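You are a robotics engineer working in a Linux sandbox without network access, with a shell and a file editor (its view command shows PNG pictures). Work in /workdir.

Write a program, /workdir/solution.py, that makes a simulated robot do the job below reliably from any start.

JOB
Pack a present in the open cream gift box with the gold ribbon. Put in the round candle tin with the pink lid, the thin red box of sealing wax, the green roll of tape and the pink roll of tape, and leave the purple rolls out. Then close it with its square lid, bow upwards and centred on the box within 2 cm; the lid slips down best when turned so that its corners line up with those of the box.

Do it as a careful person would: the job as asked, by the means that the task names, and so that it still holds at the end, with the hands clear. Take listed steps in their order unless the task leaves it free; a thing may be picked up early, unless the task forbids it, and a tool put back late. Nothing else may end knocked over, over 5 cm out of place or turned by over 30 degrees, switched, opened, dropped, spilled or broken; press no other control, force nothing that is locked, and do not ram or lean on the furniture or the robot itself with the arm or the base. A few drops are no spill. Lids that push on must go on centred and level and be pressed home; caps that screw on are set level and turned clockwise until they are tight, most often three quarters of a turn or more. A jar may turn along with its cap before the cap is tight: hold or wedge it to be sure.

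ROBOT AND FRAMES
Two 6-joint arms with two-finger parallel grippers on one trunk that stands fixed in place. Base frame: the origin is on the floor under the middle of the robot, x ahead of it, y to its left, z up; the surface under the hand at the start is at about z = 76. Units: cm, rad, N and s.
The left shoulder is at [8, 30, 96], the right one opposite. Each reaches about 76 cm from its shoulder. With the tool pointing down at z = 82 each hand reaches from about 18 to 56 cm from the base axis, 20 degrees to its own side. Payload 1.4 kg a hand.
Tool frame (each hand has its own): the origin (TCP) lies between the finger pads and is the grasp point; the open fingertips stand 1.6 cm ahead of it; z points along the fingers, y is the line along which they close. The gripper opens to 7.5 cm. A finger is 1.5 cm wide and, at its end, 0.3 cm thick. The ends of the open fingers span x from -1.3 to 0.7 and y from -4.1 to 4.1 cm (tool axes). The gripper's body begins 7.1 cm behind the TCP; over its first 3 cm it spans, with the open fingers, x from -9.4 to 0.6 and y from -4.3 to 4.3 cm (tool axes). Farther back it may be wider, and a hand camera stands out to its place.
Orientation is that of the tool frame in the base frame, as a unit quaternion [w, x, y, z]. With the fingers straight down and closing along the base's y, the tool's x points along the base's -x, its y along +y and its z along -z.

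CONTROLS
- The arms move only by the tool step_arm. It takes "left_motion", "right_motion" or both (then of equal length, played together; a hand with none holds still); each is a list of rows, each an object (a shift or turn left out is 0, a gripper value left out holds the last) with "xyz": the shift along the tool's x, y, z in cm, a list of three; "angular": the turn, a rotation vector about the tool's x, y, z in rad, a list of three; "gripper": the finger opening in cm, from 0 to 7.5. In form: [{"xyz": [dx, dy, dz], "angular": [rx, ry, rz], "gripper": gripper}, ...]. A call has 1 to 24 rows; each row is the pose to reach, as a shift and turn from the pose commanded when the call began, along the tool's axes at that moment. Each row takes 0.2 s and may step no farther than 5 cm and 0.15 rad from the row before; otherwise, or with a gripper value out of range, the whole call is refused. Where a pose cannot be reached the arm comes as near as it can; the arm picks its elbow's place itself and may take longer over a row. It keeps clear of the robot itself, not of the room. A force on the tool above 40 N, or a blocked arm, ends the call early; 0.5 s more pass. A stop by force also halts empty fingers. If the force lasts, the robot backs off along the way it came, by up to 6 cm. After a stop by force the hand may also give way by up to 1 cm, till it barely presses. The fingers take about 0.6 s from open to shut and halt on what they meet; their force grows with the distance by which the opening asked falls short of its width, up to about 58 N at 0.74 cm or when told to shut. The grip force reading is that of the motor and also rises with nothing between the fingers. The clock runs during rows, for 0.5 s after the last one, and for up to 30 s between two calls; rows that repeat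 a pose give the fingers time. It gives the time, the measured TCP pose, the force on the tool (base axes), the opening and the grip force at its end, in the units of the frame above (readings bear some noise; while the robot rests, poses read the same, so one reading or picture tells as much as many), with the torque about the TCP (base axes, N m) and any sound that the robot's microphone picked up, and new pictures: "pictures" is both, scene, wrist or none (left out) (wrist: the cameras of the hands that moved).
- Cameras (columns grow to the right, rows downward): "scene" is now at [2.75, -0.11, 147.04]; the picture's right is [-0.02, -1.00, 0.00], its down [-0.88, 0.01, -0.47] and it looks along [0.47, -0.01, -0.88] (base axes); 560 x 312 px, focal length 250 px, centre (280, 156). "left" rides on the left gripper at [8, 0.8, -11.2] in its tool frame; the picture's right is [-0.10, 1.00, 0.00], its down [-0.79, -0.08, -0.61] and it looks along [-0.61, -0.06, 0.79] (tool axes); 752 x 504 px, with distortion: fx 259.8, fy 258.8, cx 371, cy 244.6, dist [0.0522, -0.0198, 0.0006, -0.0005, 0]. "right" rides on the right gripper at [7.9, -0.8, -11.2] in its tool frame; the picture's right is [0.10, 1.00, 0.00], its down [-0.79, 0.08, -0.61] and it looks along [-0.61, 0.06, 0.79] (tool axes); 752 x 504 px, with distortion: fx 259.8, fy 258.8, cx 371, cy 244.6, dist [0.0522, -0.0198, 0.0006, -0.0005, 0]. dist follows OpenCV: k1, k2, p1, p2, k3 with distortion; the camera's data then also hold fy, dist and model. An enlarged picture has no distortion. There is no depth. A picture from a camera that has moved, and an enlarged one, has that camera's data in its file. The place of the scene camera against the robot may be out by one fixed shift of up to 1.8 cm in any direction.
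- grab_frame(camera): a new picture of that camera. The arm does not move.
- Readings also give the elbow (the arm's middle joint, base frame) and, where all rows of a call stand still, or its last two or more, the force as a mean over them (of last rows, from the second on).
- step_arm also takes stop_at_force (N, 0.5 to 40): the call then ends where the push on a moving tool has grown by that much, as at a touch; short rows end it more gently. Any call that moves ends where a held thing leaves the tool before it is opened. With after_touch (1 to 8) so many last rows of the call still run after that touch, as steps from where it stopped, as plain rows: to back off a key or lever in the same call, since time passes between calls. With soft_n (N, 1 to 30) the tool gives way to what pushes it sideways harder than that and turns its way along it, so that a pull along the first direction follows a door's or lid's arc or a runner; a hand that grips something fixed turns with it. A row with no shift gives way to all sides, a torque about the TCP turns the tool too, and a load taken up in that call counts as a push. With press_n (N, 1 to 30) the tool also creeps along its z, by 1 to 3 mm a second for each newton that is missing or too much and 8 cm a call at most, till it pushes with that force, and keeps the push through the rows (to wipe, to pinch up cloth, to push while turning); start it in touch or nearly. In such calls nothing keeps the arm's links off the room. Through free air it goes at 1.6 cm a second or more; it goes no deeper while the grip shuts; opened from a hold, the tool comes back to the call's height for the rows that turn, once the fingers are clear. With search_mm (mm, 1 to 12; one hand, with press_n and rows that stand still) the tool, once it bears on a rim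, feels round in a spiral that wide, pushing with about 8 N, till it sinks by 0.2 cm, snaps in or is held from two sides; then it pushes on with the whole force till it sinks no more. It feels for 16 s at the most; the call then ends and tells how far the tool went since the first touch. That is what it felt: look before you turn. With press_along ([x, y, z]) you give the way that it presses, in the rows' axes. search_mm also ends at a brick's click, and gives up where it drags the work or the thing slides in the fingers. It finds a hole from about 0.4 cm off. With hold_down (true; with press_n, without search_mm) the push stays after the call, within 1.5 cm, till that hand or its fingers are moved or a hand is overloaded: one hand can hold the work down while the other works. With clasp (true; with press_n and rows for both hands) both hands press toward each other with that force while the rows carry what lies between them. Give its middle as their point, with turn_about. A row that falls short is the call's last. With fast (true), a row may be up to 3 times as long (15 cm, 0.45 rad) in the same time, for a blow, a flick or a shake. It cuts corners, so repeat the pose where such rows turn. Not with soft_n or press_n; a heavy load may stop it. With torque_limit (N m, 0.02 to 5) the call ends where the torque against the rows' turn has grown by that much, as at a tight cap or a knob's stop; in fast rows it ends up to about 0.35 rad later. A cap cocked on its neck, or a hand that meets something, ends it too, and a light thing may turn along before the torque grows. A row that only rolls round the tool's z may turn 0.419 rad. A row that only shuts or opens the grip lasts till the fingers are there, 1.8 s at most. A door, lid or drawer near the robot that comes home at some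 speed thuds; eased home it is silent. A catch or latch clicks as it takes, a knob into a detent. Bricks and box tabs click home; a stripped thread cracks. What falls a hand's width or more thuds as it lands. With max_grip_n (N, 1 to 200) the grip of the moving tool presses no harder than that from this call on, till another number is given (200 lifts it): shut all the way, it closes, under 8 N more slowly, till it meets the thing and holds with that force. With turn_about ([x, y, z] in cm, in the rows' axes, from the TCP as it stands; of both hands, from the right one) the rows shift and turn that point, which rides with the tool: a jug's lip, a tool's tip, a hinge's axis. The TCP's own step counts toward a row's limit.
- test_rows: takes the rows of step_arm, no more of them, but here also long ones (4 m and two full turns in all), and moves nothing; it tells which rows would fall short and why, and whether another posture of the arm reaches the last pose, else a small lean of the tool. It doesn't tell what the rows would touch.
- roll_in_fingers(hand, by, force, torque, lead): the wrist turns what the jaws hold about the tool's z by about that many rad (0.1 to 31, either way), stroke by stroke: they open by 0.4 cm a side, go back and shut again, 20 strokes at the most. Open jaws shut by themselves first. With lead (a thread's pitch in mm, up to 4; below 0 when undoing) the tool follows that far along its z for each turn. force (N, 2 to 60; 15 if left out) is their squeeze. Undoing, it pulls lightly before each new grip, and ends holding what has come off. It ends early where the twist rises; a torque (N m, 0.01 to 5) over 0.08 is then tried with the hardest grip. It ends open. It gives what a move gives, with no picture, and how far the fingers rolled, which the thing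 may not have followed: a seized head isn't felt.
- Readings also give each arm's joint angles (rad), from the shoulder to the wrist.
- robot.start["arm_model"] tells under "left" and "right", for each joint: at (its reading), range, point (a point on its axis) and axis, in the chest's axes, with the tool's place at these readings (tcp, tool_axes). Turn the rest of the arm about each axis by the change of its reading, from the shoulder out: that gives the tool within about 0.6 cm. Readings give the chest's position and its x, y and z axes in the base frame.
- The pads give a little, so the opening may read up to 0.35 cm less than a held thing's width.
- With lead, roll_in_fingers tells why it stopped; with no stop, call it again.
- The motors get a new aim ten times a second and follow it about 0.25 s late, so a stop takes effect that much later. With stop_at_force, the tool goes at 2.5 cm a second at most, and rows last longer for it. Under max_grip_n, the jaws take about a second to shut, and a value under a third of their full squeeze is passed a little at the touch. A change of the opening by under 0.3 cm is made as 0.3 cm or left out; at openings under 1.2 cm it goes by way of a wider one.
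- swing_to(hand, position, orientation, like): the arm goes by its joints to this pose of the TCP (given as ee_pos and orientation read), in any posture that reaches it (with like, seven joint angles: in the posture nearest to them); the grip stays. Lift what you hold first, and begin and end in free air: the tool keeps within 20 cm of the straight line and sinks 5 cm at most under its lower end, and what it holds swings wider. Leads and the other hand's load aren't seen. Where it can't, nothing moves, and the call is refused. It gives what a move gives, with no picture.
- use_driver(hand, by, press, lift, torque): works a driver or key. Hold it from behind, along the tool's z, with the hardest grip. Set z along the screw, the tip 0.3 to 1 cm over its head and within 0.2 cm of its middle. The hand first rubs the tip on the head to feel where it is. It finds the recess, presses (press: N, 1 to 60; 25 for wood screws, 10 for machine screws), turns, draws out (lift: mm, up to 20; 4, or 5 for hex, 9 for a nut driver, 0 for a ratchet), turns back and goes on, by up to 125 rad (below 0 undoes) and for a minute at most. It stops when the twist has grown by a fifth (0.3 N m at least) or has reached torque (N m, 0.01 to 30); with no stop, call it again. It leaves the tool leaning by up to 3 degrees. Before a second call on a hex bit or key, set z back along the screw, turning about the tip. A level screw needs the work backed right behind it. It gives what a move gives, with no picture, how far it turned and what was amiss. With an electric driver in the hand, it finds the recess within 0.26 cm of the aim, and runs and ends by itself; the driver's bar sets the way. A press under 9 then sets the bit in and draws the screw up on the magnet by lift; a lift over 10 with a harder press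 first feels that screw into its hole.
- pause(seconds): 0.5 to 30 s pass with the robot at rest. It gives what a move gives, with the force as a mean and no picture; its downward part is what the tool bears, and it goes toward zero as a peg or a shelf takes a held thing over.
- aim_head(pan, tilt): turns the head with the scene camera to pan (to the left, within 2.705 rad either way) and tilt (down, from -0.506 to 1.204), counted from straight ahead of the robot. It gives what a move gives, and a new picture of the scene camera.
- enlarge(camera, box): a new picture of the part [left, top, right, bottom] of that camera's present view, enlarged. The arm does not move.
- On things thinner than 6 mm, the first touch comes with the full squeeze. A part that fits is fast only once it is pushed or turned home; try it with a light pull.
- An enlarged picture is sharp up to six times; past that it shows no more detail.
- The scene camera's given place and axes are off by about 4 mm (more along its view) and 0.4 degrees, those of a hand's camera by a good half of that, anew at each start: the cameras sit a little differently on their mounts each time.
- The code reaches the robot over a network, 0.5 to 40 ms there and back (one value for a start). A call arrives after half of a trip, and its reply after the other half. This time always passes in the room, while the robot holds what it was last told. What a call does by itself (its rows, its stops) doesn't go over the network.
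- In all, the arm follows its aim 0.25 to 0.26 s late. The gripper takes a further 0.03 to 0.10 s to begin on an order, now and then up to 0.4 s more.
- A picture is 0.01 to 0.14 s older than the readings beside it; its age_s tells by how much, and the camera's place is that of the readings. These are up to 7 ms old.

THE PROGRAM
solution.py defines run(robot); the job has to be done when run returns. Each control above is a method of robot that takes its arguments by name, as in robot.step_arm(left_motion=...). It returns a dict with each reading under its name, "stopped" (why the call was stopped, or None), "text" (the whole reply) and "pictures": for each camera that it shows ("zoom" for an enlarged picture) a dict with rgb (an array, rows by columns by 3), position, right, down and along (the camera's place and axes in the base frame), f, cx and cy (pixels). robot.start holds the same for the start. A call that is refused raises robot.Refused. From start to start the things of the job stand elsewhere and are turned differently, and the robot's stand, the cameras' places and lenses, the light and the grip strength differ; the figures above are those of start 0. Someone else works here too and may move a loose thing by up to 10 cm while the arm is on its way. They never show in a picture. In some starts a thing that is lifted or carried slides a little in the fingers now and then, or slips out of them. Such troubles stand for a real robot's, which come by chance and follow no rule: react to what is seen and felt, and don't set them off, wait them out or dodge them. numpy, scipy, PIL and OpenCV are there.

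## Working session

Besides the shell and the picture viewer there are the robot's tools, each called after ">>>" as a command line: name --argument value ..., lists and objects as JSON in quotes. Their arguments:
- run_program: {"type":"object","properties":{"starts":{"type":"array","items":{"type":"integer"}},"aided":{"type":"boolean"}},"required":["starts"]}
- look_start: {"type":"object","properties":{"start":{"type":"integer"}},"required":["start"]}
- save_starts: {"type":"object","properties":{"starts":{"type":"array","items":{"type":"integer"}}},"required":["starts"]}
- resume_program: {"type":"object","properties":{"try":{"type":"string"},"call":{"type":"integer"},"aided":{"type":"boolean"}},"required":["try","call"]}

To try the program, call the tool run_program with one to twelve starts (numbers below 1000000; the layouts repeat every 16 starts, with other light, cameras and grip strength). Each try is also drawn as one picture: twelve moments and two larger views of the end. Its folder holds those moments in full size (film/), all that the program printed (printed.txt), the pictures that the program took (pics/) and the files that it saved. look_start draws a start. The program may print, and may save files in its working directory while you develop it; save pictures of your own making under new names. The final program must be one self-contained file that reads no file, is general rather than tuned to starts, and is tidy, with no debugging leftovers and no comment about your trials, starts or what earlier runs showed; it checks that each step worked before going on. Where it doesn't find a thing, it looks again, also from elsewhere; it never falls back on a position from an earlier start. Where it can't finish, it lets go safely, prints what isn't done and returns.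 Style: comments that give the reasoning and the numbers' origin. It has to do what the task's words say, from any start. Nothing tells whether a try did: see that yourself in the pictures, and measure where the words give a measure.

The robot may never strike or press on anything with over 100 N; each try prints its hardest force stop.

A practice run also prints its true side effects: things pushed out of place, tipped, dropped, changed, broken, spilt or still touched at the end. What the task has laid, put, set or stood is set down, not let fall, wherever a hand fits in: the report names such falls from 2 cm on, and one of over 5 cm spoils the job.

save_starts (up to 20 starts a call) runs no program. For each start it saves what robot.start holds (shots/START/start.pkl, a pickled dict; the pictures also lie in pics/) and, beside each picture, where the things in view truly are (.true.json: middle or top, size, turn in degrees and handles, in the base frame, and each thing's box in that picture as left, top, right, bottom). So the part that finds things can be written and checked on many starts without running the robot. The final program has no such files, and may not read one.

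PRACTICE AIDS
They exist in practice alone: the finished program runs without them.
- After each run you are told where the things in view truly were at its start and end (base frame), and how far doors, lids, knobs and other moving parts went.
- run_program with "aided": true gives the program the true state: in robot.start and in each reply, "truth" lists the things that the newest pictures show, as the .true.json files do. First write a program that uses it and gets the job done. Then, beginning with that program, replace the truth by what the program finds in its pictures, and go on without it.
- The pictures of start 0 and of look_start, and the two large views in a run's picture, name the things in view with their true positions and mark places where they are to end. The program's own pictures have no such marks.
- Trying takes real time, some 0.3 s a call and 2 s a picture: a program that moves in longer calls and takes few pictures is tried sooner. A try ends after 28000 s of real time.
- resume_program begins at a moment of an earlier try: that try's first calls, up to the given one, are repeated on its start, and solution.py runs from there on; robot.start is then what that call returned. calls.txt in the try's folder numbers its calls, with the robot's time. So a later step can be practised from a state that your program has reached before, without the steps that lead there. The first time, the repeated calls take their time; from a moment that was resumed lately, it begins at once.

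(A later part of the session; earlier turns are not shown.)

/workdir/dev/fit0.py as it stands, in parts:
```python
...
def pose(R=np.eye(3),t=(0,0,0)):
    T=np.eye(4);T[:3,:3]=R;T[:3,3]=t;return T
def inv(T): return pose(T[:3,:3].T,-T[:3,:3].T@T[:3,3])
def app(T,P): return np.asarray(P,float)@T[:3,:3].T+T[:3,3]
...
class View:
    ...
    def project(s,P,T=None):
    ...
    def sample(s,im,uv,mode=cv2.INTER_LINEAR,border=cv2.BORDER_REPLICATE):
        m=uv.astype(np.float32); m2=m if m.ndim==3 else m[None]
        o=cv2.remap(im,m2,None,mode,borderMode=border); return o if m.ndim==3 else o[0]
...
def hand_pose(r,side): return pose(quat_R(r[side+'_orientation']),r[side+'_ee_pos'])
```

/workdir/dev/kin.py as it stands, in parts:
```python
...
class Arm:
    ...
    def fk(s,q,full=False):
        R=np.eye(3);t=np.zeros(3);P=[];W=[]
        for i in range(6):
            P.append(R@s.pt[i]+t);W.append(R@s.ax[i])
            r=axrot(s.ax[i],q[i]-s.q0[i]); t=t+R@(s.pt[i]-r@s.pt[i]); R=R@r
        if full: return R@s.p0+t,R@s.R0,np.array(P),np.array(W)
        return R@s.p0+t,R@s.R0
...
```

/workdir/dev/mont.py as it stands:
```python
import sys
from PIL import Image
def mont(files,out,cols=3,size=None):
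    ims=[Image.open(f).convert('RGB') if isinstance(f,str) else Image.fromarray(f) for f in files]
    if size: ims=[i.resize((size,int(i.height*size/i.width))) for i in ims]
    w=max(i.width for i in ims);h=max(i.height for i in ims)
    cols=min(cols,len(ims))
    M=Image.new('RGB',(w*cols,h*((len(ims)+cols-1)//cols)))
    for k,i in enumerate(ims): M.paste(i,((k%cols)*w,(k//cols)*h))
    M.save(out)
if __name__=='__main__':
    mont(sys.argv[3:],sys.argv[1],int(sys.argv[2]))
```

```bash
cd /workdir; sed -i "s/^D=dict.*/D=dict(bh=6.54,bH=9.7,bw=0.17,lh=6.96,lH=3.08,lr=0.35,rib=0.9,to=2.2,ti=1.36,tH=1.53,no=3.25,nH=1.72,ni=2.95,wl=5.42,ww=0.72,wH=4.62,wb=0.22)/" dev/fit0.py
python3 dev/v2.py >/dev/null
cat > dev/v4.py <<'E'
import sys,pickle; sys.path.insert(0,'dev')
from fit0 import *
from scipy.optimize import least_squares
np.set_printoptions(precision=2,suppress=True,linewidth=160)
for run,sn in (('005_start0',0),('005_start17',1)):
    st=pickle.load(open(f'shots/{sn}/start.pkl','rb'))
    cal=pickle.load(open(f'runs/{run}/cal.pkl','rb'))
    for side in ('left','right'):
        A=Arm(st,side); C=[c for c in cal if c[0]==side]
        def lin(c,mode):
            _,q,Th,Tt,cov,fr,F,M=c
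            p,R,P,W=A.fk(q,True)
            J=np.vstack([np.cross(W,p-P).T,W.T])
            cols=[J]
            sig=[np.full(6,.05)]
            if mode>=1:  # camera mount
                cam=R@[8,0,-11.2]
                cols.append(np.block([[np.eye(3),np.zeros((3,3))],[np.zeros((3,3)),np.eye(3)]])@np.kron(np.eye(2),R)); sig.append([.2,.2,.2,.005,.005,.005])
                cols.append(np.eye(6)); sig.append([.3,.3,.3,.005,.005,.005])
            if mode>=2: # gravity
                ms=[(P[1]+P[2])/2,(P[2]+P[3])/2,P[5]];m=[1.5,1.2,1.3];first=[2,3,6]
                tau=np.array([sum(np.cross(ms[k]-P[j],[0,0,-9.8*m[k]/100])@W[j] for k in range(3) if j<first[k]) for j in range(6)])
                cols.append(J*tau);sig.append(np.full(6,.004))
            if mode>=3:
                tf=J.T@np.r_[np.array(F)/100,M]
                cols.append(J*np.tanh(tf/np.array([.5,.5,.5,.1,.1,.05])));sig.append(np.full(6,.004))
            y=np.r_[Tt[:3,3]-Th[:3,3],Rot.from_matrix(Tt[:3,:3]@Th[:3,:3].T).as_rotvec()]
            return np.hstack(cols),y,np.concatenate(sig)
        print(run,side,'fk err',np.mean([A.fk(c[1])[0]-c[2][:3,3] for c in C],0),np.std([A.fk(c[1])[0]-c[2][:3,3] for c in C],0))
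        for mode in (0,1,2,3):
            Z_=[lin(c,mode) for c in C]; w=1/np.array([.15]*3+[.005]*3)
            def solve(idx):
                H=np.vstack([Z_[i][0]*w[:,None] for i in idx]);y=np.concatenate([Z_[i][1]*w for i in idx])
                return np.linalg.solve(H.T@H+np.diag(1/Z_[0][2]**2),H.T@y)
            r=np.array([Z_[i][1]-Z_[i][0]@solve([j for j in range(len(C)) if j!=i]) for i in range(len(C))])
            x=solve(range(len(C)))
            print('  mode',mode,'loo rms',np.sqrt((r[:,:3]**2).mean(0)),np.degrees(np.sqrt((r[:,3:]**2).mean(0))),'dq',np.degrees(x[:6]),np.degrees(x[18:]))
E
python3 dev/v4.py
```

```text
005_start0 left fk err [-0.   -0.01 -0.02] [0.02 0.01 0.02]
  mode 0 loo rms [0.09 0.09 0.08] [0.23 0.2  0.16] dq [ 0.88 -0.02  0.12 -0.31  2.12  0.54] []
  mode 1 loo rms [0.1  0.09 0.09] [0.19 0.16 0.15] dq [ 0.54  0.13  0.17 -0.41  1.77  0.05] []
  mode 2 loo rms [0.09 0.09 0.09] [0.18 0.16 0.15] dq [ 0.53  0.22 -0.13 -0.39  1.75  0.02] [ 0.   -0.    0.04  0.09  0.05  0.  ]
  mode 3 loo rms [0.1  0.09 0.09] [0.17 0.16 0.14] dq [ 0.55  0.14 -0.21 -0.36  1.78  0.07] [ 0.    0.    0.05  0.09  0.03  0.   -0.04  0.   -0.04  0.02  0.12  0.07]
005_start0 right fk err [-0.02 -0.01 -0.03] [0.03 0.02 0.04]
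  mode 0 loo rms [0.19 0.28 0.24] [0.26 0.22 0.21] dq [ 0.05  2.03 -1.47  2.34  2.01 -0.25] []
  mode 1 loo rms [0.13 0.11 0.08] [0.18 0.15 0.2 ] dq [0.82 0.44 0.03 2.4  2.27 0.49] []
  mode 2 loo rms [0.13 0.11 0.07] [0.19 0.15 0.2 ] dq [ 0.83  0.52 -0.34  2.36  2.28  0.51] [ 0.   -0.01  0.07  0.08  0.05  0.  ]
  mode 3 loo rms [0.13 0.11 0.07] [0.17 0.12 0.18] dq [ 0.78  0.51 -0.19  2.36  2.26  0.48] [ 0.   -0.    0.03  0.06  0.02  0.    0.11 -0.1   0.    0.01  0.07 -0.09]
005_start17 left fk err [ 0.   -0.    0.01] [0.02 0.03 0.03]
  mode 0 loo rms [0.1  0.14 0.07] [0.16 0.07 0.14] dq [ 0.12  0.65 -0.23  0.88  0.35 -2.85] []
  mode 1 loo rms [0.09 0.12 0.07] [0.17 0.08 0.15] dq [ 0.09  0.5  -0.16  0.94  0.26 -2.87] []
  mode 2 loo rms [0.09 0.12 0.08] [0.17 0.09 0.15] dq [ 0.09  0.38 -0.24  0.92  0.27 -2.87] [0.   0.01 0.02 0.06 0.03 0.  ]
  mode 3 loo rms [0.08 0.1  0.08] [0.17 0.08 0.15] dq [ 0.12  0.47 -0.32  0.84  0.24 -2.85] [ 0.    0.01  0.02  0.06  0.02  0.    0.1  -0.03 -0.01  0.01  0.08 -0.02]
005_start17 right fk err [-0.    0.01 -0.01] [0.03 0.02 0.04]
  mode 0 loo rms [0.3  0.32 0.39] [0.22 0.22 0.26] dq [-0.69  3.47 -3.43  4.1   0.01 -4.64] []
  mode 1 loo rms [0.11 0.19 0.12] [0.16 0.16 0.25] dq [-0.49  1.01 -0.66  3.93 -0.18 -4.19] []
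  mode 2 loo rms [0.11 0.2  0.12] [0.17 0.17 0.24] dq [-0.52  1.35 -0.98  3.86 -0.22 -4.22] [ 0.   -0.02  0.03  0.13 -0.01  0.  ]
  mode 3 loo rms [0.11 0.18 0.1 ] [0.17 0.19 0.27] dq [-0.45  1.39 -1.04  3.77 -0.14 -4.17] [ 0.    0.    0.01  0.12 -0.02  0.    0.18 -0.06 -0.15  0.13  0.03 -0.  ]
```

```bash
cd /workdir; cat > dev/v5.py <<'E'
import sys,pickle; sys.path.insert(0,'dev')
from fit0 import *
from mont import mont
np.set_printoptions(precision=2,suppress=True,linewidth=160)
ims=[]
for s in range(12):
    st=pickle.load(open(f'shots/{s}/start.pkl','rb'))
    side='left' if s%2 else 'right'
    p=st['pictures'][side];v=View(p);Th=hand_pose(st,side)
    M=inv(Th)@v.T
    print(s,side,M[:3,3],M[:3,2],p['f'],p['cx'],p['cy'],p['dist'])
    im=(255*(v.rgb/255.)**0.55).astype(np.uint8)
    k=3;x0,y0=260,180
    im=cv2.resize(im[y0:y0+100,x0:x0+220],None,fx=k,fy=k,interpolation=cv2.INTER_CUBIC)
    for sg in (1,-1):
        for P in ((.6,3.75,1.6),(-.5,3.75,1.6),(.6,4.05,1.6),(.6,3.75,0),(.6,3.75,-1),(.6,3.75,-2)):
            u=(v.project(app(Th,[np.array(P)*[1,sg,1]]))[0]+.5-[x0,y0])*k-.5
            cv2.circle(im,tuple(np.round(u).astype(int).tolist()),2,(0,255,0),-1)
    ims.append(im)
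mont(ims,'pics/a.png',3,600)
E
python3 dev/v5.py
```

```text
0 right [  7.89  -0.75 -11.3 ] [-0.61  0.06  0.79] 259.8 371.0 244.6 [ 0.05 -0.02  0.   -0.    0.  ]
1 left [  7.92   0.82 -11.17] [-0.61 -0.06  0.79] 259.8 371.0 244.6 [ 0.05 -0.02  0.   -0.    0.  ]
2 right [  7.92  -0.77 -11.29] [-0.61  0.06  0.79] 259.8 371.0 244.6 [ 0.05 -0.02  0.   -0.    0.  ]
3 left [  7.97   0.76 -11.21] [-0.61 -0.06  0.79] 259.8 371.0 244.6 [ 0.05 -0.02  0.   -0.    0.  ]
4 right [  7.95  -0.77 -11.29] [-0.61  0.06  0.79] 259.8 371.0 244.6 [ 0.05 -0.02  0.   -0.    0.  ]
5 left [  7.99   0.73 -11.23] [-0.61 -0.06  0.79] 259.8 371.0 244.6 [ 0.05 -0.02  0.   -0.    0.  ]
6 right [  7.92  -0.77 -11.28] [-0.61  0.06  0.79] 259.8 371.0 244.6 [ 0.05 -0.02  0.   -0.    0.  ]
7 left [  8.     0.7  -11.19] [-0.61 -0.06  0.79] 259.8 371.0 244.6 [ 0.05 -0.02  0.   -0.    0.  ]
8 right [  7.96  -0.78 -11.31] [-0.61  0.06  0.79] 259.8 371.0 244.6 [ 0.05 -0.02  0.   -0.    0.  ]
9 left [  7.97   0.74 -11.2 ] [-0.61 -0.06  0.79] 259.8 371.0 244.6 [ 0.05 -0.02  0.   -0.    0.  ]
10 right [  7.97  -0.78 -11.28] [-0.61  0.06  0.79] 259.8 371.0 244.6 [ 0.05 -0.02  0.   -0.    0.  ]
11 left [  8.01   0.82 -11.21] [-0.61 -0.06  0.79] 259.8 371.0 244.6 [ 0.05 -0.02  0.   -0.    0.  ]
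```

View /workdir/pics/a.png

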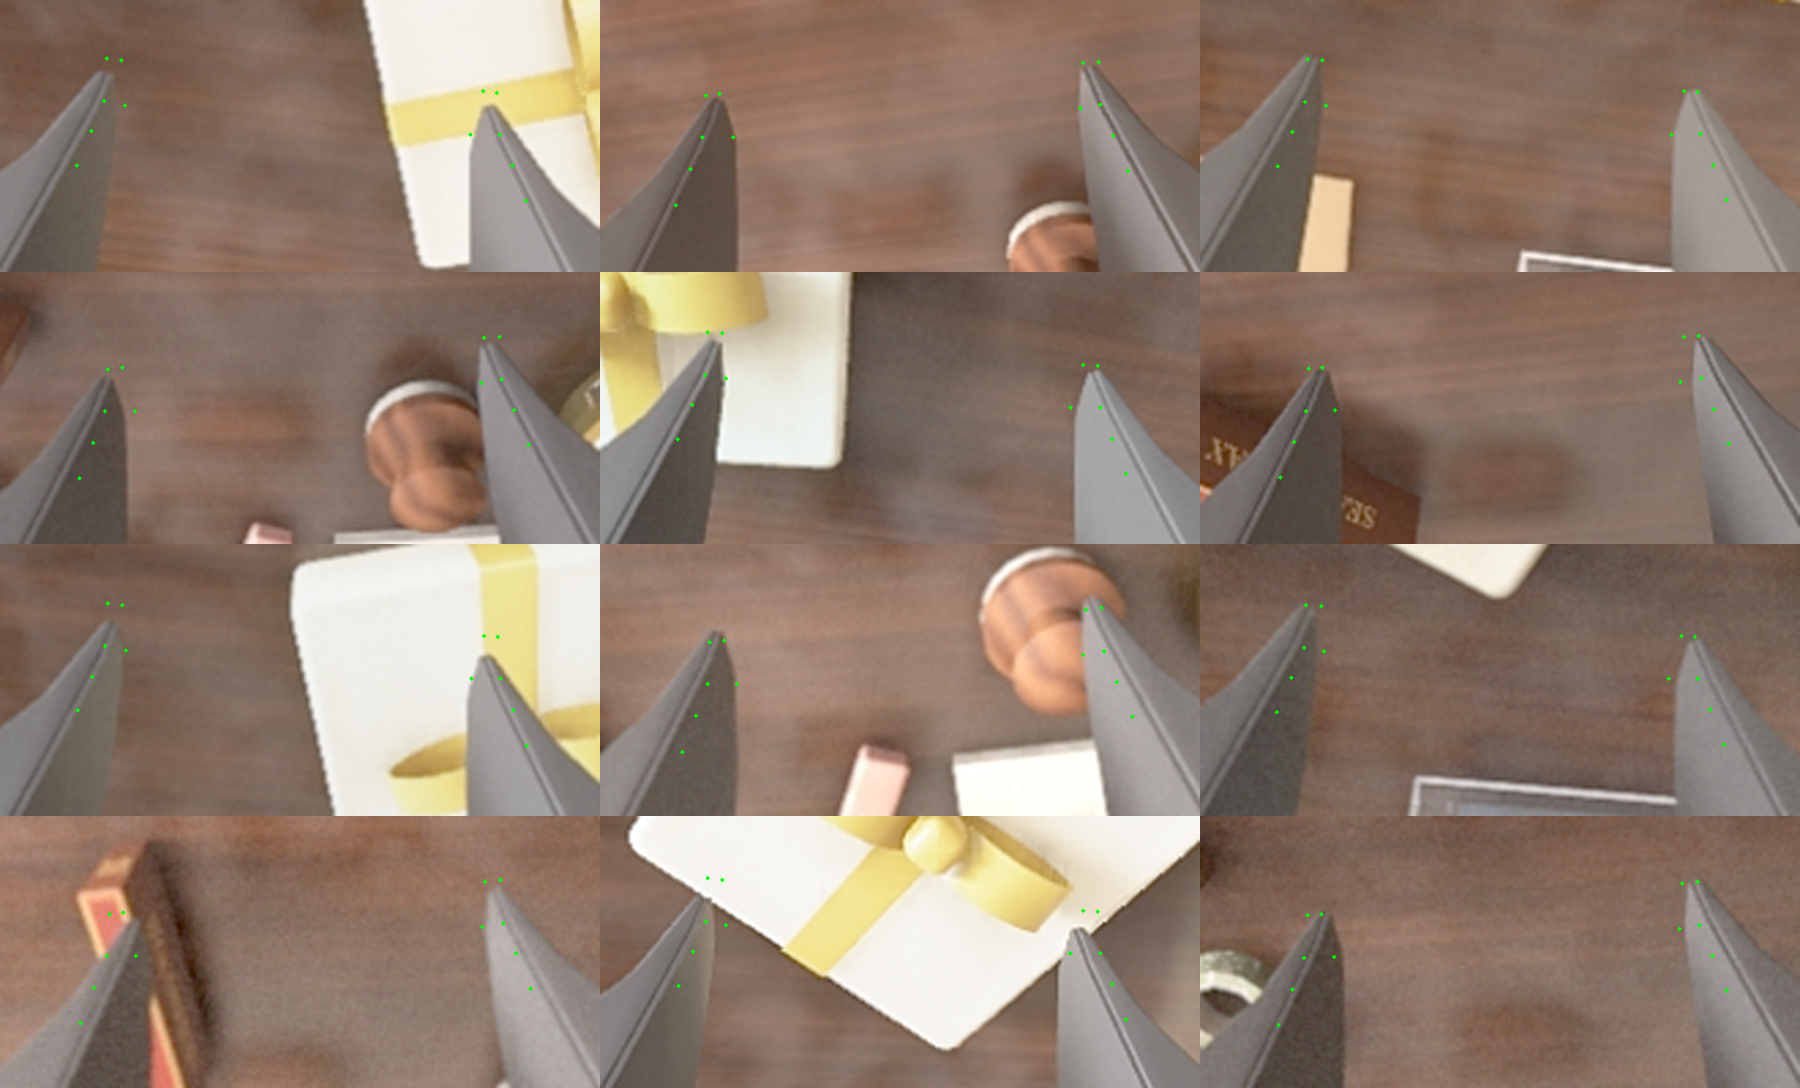

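>>> save_starts --starts '[16,17,18,19,20,21,22,23,24,25,26,27,28,29,30,31,32,33,34,35]'

```text
shots/16: start.pkl, pics/000_scene.true.json, pics/000_right.true.json, pics/000_left.true.json
shots/17: start.pkl, pics/000_scene.true.json, pics/000_right.true.json, pics/000_left.true.json
shots/18: start.pkl, pics/000_scene.true.json, pics/000_right.true.json, pics/000_left.true.json
shots/19: start.pkl, pics/000_scene.true.json, pics/000_right.true.json, pics/000_left.true.json
shots/20: start.pkl, pics/000_scene.true.json, pics/000_right.true.json, pics/000_left.true.json
shots/21: start.pkl, pics/000_scene.true.json, pics/000_right.true.json, pics/000_left.true.json
shots/22: start.pkl, pics/000_scene.true.json, pics/000_right.true.json, pics/000_left.true.json
shots/23: start.pkl, pics/000_scene.true.json, pics/000_right.true.json, pics/000_left.true.json
shots/24: start.pkl, pics/000_scene.true.json, pics/000_right.true.json, pics/000_left.true.json
shots/25: start.pkl, pics/000_scene.true.json, pics/000_right.true.json, pics/000_left.true.json
shots/26: start.pkl, pics/000_scene.true.json, pics/000_right.true.json, pics/000_left.true.json
shots/27: start.pkl, pics/000_scene.true.json, pics/000_right.true.json, pics/000_left.true.json
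shots/28: start.pkl, pics/000_scene.true.json, pics/000_right.true.json, pics/000_left.true.json
shots/29: start.pkl, pics/000_scene.true.json, pics/000_right.true.json, pics/000_left.true.json
shots/30: start.pkl, pics/000_scene.true.json, pics/000_right.true.json, pics/000_left.true.json
shots/31: start.pkl, pics/000_scene.true.json, pics/000_right.true.json, pics/000_left.true.json
shots/32: start.pkl, pics/000_scene.true.json, pics/000_right.true.json, pics/000_left.true.json
shots/33: start.pkl, pics/000_scene.true.json, pics/000_right.true.json, pics/000_left.true.json
shots/34: start.pkl, pics/000_scene.true.json, pics/000_right.true.json, pics/000_left.true.json
shots/35: start.pkl, pics/000_scene.true.json, pics/000_right.true.json, pics/000_left.true.json
```

```bash
cd /workdir; cat > dev/v6.py <<'E'
import sys,pickle; sys.path.insert(0,'dev')
from fit0 import *
from mont import mont
np.set_printoptions(precision=2,suppress=True,linewidth=160)
ZB=np.array([1.6,1,0,-1,-2,-3,-4.]); XB=np.array([-.5,-1.05,-1.9,-2.8,-3.7,-4.6,-5.8])
ZO=np.array([1.6,1,0,-1,-2,-3,-4,-5,-6.]); YO=np.array([.25,.35,.55,.85,1.2,1.6,2,2.4,2.5])
def model(XB,YO):
    P=[];T=[];dP=[];W=[]
    for sg in (1,-1):
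        for z in np.arange(1.3,-3.9,-.2):
            f=lambda z:np.array([np.interp(-z,-ZB,XB),sg*3.75,z]); P.append(f(z));T.append(f(z-.05)-f(z+.05));dP.append([1,0,0])
            W.append(np.r_[[np.interp(-z,-ZB,e) for e in np.eye(len(ZB))],np.zeros(len(ZO))])
        for z in np.arange(1.3,-5.9,-.2):
            f=lambda z:np.array([.6,sg*(3.75+np.interp(-z,-ZO,YO)),z]); P.append(f(z));T.append(f(z-.05)-f(z+.05));dP.append([0,sg,0])
            W.append(np.r_[np.zeros(len(ZB)),[np.interp(-z,-ZO,e) for e in np.eye(len(ZO))]])
    return map(np.array,(P,T,dP,W))
data=[]
for s in range(36):
    st=pickle.load(open(f'shots/{s}/start.pkl','rb'))
    for side in ('left','right'):
        v=View(st['pictures'][side]);M=inv(hand_pose(st,side))@v.T
        v.col=cv2.GaussianBlur(v.rgb.astype(np.float32),(0,0),.8)
        data.append([v,M,np.zeros(3),side])
def prof(v,M,t,P,T,reach):
    Mt=pose(t=t)@M
    uv=v.project(P,Mt);d=v.project(P+T,Mt)-uv;n=np.c_[-d[:,1],d[:,0]];n/=np.linalg.norm(n,axis=1)[:,None]
    s=np.arange(-reach,reach+.01,.25);xy=uv[:,None]+s[None,:,None]*n[:,None]
    g=np.linalg.norm(v.sample(v.col,xy+n[:,None])-v.sample(v.col,xy-n[:,None]),axis=2)
    G=np.stack([((v.project(P+.02*a,Mt)-uv)*n).sum(1)/.02 for a in np.eye(3)],1)
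    return s,g,G,uv
for it in range(7):
    P,T,dP,W=model(XB,YO)
    H=np.eye(16)*1.;b=np.zeros(16);sc=[]
    for d in data:
        v,M,t,side=d
        s,g,G,uv=prof(v,M,t,P,T,12); h=np.log1p(g/8)
        for rad,stp in ((.5,.1),(.1,.025)):
            k=np.arange(-rad,rad+1e-6,stp);grid=np.stack(np.meshgrid(k,k,k),-1).reshape(-1,3)+(0 if stp==.1 else best)
            idx=np.clip(np.round((-grid@G.T+12)*4).astype(int),0,len(s)-1)
            S=h[np.arange(len(P)),idx].mean(1)-0.02*((grid+t)**2).sum(1)/.2**2*.2; best=grid[S.argmax()]
        d[2]=t+best;sc.append(S.max())
        s,g,G,uv=prof(v,M,d[2],P,T,5 if it<4 else 2)
        y=s[g.argmax(1)];w=np.tanh(g.max(1)/60)*(np.abs(y)<s[-1]);J=W*(G*dP).sum(1)[:,None]
        H+=J.T@(J*w[:,None]);b+=J.T@(w*y)
    dx=np.linalg.solve(H,b);XB=XB+dx[:7];YO=YO+dx[7:]
    ts=np.array([d[2] for d in data]);print(it,np.mean(sc),ts[::2].mean(0),ts[1::2].mean(0),ts.std(0));print('  ',XB,YO)
print(np.linalg.norm(ts,axis=1))
print('along',np.std([d[2]@d[1][:3,:3] for d in data],0))
ims=[]
for v,M,t,side in data[:6]:
    im=(255*(v.rgb/255.)**0.55).astype(np.uint8);k=2;x0,y0=130,180
    im=cv2.resize(im[y0:y0+200,x0:x0+470],None,fx=k,fy=k,interpolation=cv2.INTER_CUBIC)
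    for u in v.project(P,pose(t=t)@M): cv2.circle(im,tuple(np.round((u+.5-[x0,y0])*k-.5).astype(int).tolist()),1,(0,255,0),-1)
    ims.append(im)
mont(ims[:4],'pics/a.png',2,800)
E
python3 dev/v6.py
```

```text
0 1.4737125248246723 [ 0.01 -0.03  0.33] [-0.05  0.05  0.43] [0.2  0.16 0.18]
   [-0.77 -1.31 -2.12 -2.74 -3.32 -4.02 -4.76] [0.25 0.31 0.53 0.77 1.2  1.62 2.04 2.39 2.44]
1 1.6343418762816324 [ 0.01 -0.03  0.31] [-0.04  0.05  0.39] [0.2  0.16 0.21]
   [-0.69 -1.34 -2.11 -2.73 -3.34 -4.02 -4.82] [0.24 0.3  0.53 0.77 1.2  1.62 2.04 2.39 2.39]
2 1.6342173517147702 [ 0.02 -0.02  0.31] [-0.04  0.04  0.39] [0.2  0.16 0.21]
   [-0.66 -1.34 -2.1  -2.73 -3.32 -4.02 -4.84] [0.22 0.3  0.52 0.77 1.2  1.62 2.04 2.39 2.38]
3 1.6339434674051074 [ 0.02 -0.02  0.3 ] [-0.04  0.04  0.39] [0.2  0.16 0.21]
   [-0.67 -1.35 -2.11 -2.73 -3.32 -4.01 -4.85] [0.22 0.3  0.52 0.77 1.2  1.62 2.04 2.39 2.38]
4 1.6349252357880273 [ 0.02 -0.02  0.3 ] [-0.04  0.04  0.39] [0.2  0.16 0.21]
   [-0.7  -1.32 -2.08 -2.69 -3.32 -4.   -4.84] [0.18 0.34 0.54 0.76 1.19 1.6  2.03 2.39 2.38]
5 1.6389442042774625 [ 0.01 -0.03  0.3 ] [-0.04  0.05  0.36] [0.19 0.16 0.21]
   [-0.66 -1.29 -2.06 -2.67 -3.3  -3.99 -4.8 ] [0.16 0.36 0.54 0.75 1.18 1.59 2.02 2.39 2.37]
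6 1.644229872531361 [ 0.01 -0.03  0.27] [-0.04  0.05  0.34] [0.2  0.16 0.21]
   [-0.65 -1.27 -2.06 -2.65 -3.29 -3.97 -4.77] [0.16 0.36 0.54 0.75 1.17 1.58 2.01 2.38 2.34]
[0.25 0.63 0.15 0.72 0.06 0.43 0.56 0.61 0.34 0.46 0.54 0.18 0.23 0.51 0.31 0.6  0.41 0.71 0.4  0.3  0.09 0.47 0.14 0.24 0.38 0.43 0.79 0.43 0.46 0.35 0.33
 0.2  0.55 0.6  0.52 0.54 0.34 0.36 0.63 0.36 0.07 0.55 0.4  0.36 0.25 0.41 0.52 0.3  0.36 0.39 0.2  0.39 0.35 0.56 0.24 0.3  0.5  0.25 0.74 0.53 0.56 0.38
 0.52 0.3  0.3  0.71 0.62 0.35 0.49 0.54 0.29 0.45]
along [0.16 0.13 0.25]
```

View /workdir/pics/a.png

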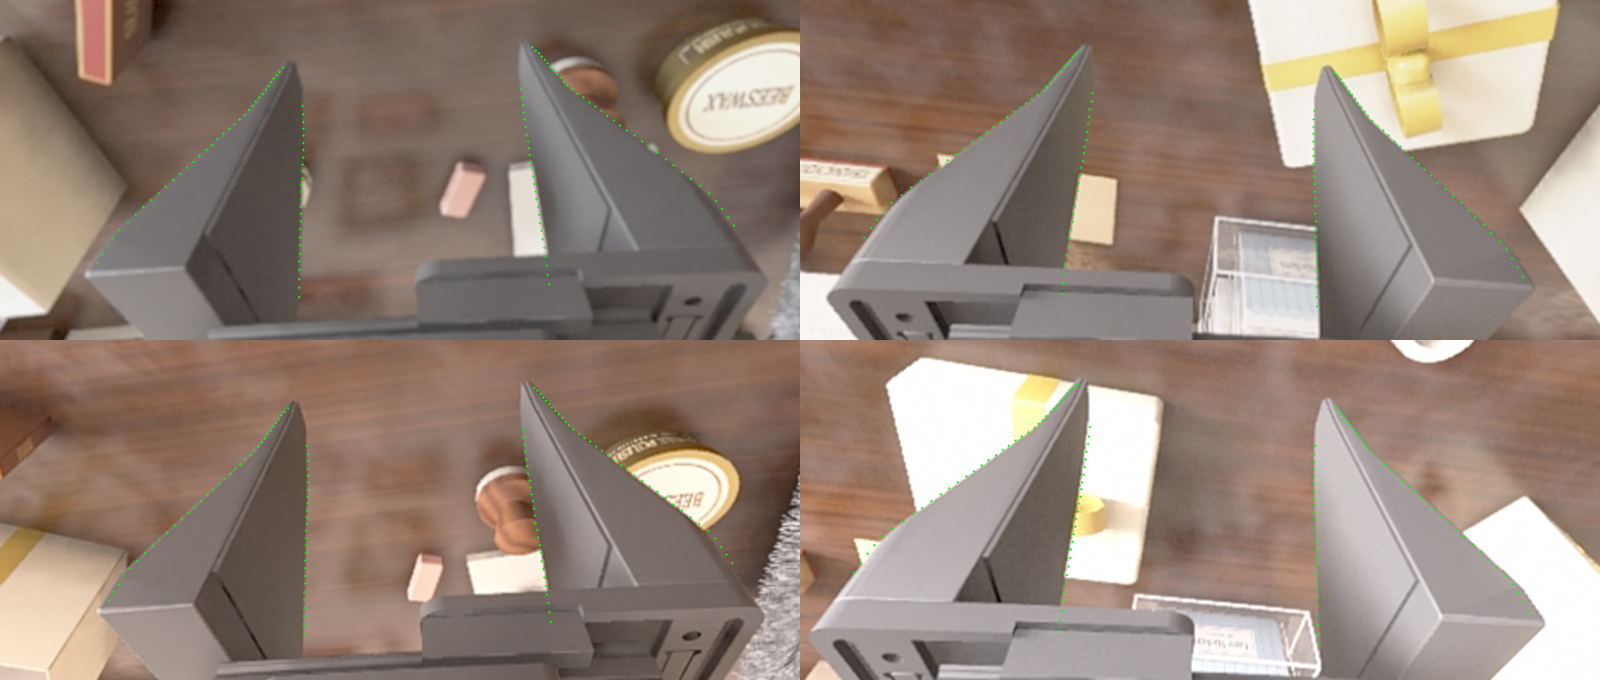

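```bash
cd /workdir; cat > dev/v6.py <<'E'
import sys,pickle; sys.path.insert(0,'dev')
from fit0 import *
from mont import mont
np.set_printoptions(precision=2,suppress=True,linewidth=160)
ZB=np.array([1.6,1,0,-1,-2,-3.]); XB=np.array([-.5,-1.2,-2.1,-2.8,-3.6,-4.4])
ZO=np.array([1.6,1,0,-1,-2,-3,-4.]); YO=np.array([.25,.35,.55,.85,1.3,1.7,2.1])
ZT=np.array([1.5])
nb,no=len(ZB),len(ZO)
def model(XB,YO,ZT):
    P=[];T=[];dP=[];W=[];S=[]
    for sg in (1,-1):
        for z in np.arange(1.3,-2.7,-.2):
            f=lambda z:np.array([np.interp(-z,-ZB,XB),sg*3.75,z]); P.append(f(z));T.append(f(z-.05)-f(z+.05));dP.append([1,0,0]);S.append(sg)
            W.append(np.r_[[np.interp(-z,-ZB,e) for e in np.eye(nb)],np.zeros(no+1)])
        for z in np.arange(1.3,-3.9,-.2):
            f=lambda z:np.array([.6,sg*(3.75+np.interp(-z,-ZO,YO)),z]); P.append(f(z));T.append(f(z-.05)-f(z+.05));dP.append([0,sg,0]);S.append(2*sg)
            W.append(np.r_[np.zeros(nb),[np.interp(-z,-ZO,e) for e in np.eye(no)],0])
        for y in (3.8,3.85,3.9,3.95):
            P.append([.6,sg*y,ZT[0]]);T.append([0,.05,0]);dP.append([0,0,1]);W.append(np.r_[np.zeros(nb+no),1]);S.append(3*sg)
    return map(np.array,(P,T,dP,W,S))
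data=[]
for s in range(36):
    st=pickle.load(open(f'shots/{s}/start.pkl','rb'))
    for side in ('left','right'):
        v=View(st['pictures'][side]);M=inv(hand_pose(st,side))@v.T
        v.col=cv2.GaussianBlur(v.rgb.astype(np.float32),(0,0),.8)
        data.append([v,M,np.zeros(3),side])
def prof(v,M,t,P,T,reach):
    Mt=pose(t=t)@M
    uv=v.project(P,Mt);d=v.project(P+T,Mt)-uv;n=np.c_[-d[:,1],d[:,0]];n/=np.linalg.norm(n,axis=1)[:,None]
    s=np.arange(-reach,reach+.01,.25);xy=uv[:,None]+s[None,:,None]*n[:,None]
    g=np.linalg.norm(v.sample(v.col,xy+n[:,None])-v.sample(v.col,xy-n[:,None]),axis=2)
    G=np.stack([((v.project(P+.02*a,Mt)-uv)*n).sum(1)/.02 for a in np.eye(3)],1)
    return s,g,G,uv
for it in range(8):
    P,T,dP,W,SS=model(XB,YO,ZT)
    H=np.eye(nb+no+1)*1.;b=np.zeros(nb+no+1);sc=[];Y=[];WW=[]
    for d in data:
        v,M,t,side=d
        s,g,G,uv=prof(v,M,t,P,T,14); h=np.log1p(g/8)
        for rad,stp in ((.5,.1),(.1,.025)):
            k=np.arange(-rad,rad+1e-6,stp);grid=np.stack(np.meshgrid(k,k,k),-1).reshape(-1,3)+(0 if stp==.1 else best)
            idx=np.clip(np.round((-grid@G.T+14)*4).astype(int),0,len(s)-1)
            S=h[np.arange(len(P)),idx].mean(1)-0.02*((grid+t)**2).sum(1)/.2**2*.2; best=grid[S.argmax()]
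        d[2]=t+best;sc.append(S.max())
    ts=np.array([d[2] for d in data]);m=ts.mean(0)
    for d in data:
        v,M,t,side=d
        s,g,G,uv=prof(v,M,d[2],P,T,4 if it<4 else 2)
        y=s[g.argmax(1)];w=np.tanh(g.max(1)/60)*(np.abs(y)<s[-1]);J=W*(G*dP).sum(1)[:,None]
        Y.append(y);WW.append(w)
        y=y-G@m
        H+=J.T@(J*w[:,None]);b+=J.T@(w*y)
    dx=np.linalg.solve(H,b);XB=XB+dx[:nb];YO=YO+dx[nb:-1];ZT=ZT+dx[-1]
    print(it,np.mean(sc),ts[::2].mean(0),ts[1::2].mean(0),ts.std(0));print('  ',XB,YO,ZT)
Y=np.array(Y);WW=np.array(WW)
for k in (1,-1,2,-2,3,-3): print(k,((Y*WW).sum(0)/WW.sum(0))[SS==k][::2])
print('along',np.std([d[2]@d[1][:3,:3] for d in data],0))
E
python3 dev/v6.py | tail -13
```

```text
5 1.6674027243587706 [ 0.03 -0.03 -0.04] [-0.04  0.06  0.04] [0.2  0.16 0.2 ]
   [-0.41 -0.96 -1.82 -2.46 -3.08 -3.72] [0.18 0.28 0.5  0.67 1.05 1.47 1.89] [1.4]
6 1.6685830343299441 [ 0.03 -0.03 -0.05] [-0.03  0.06  0.03] [0.2  0.16 0.2 ]
   [-0.42 -0.96 -1.82 -2.45 -3.08 -3.72] [0.17 0.29 0.5  0.67 1.04 1.47 1.88] [1.4]
7 1.6678425744109684 [ 0.03 -0.03 -0.05] [-0.03  0.06  0.03] [0.2  0.16 0.2 ]
   [-0.41 -0.96 -1.83 -2.46 -3.09 -3.72] [0.17 0.29 0.5  0.67 1.05 1.47 1.89] [1.4]
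1 [-0.06 -0.11 -0.04 -0.12 -0.13 -0.26 -0.1  -0.3  -0.29 -0.35]
-1 [ 0.08  0.07 -0.01 -0.09 -0.11 -0.08 -0.15 -0.18 -0.11 -0.16]
2 [ 0.07  0.35 -0.07  0.28  0.3   0.13  0.14  0.34  0.07  0.01 -0.06  0.01 -0.01]
-2 [ 0.2   0.12  0.16 -0.01  0.06  0.19  0.12 -0.27  0.12  0.05 -0.18 -0.14 -0.03]
3 [ 0.4  -0.09]
-3 [ 0.24 -0.17]
along [0.16 0.13 0.25]
```

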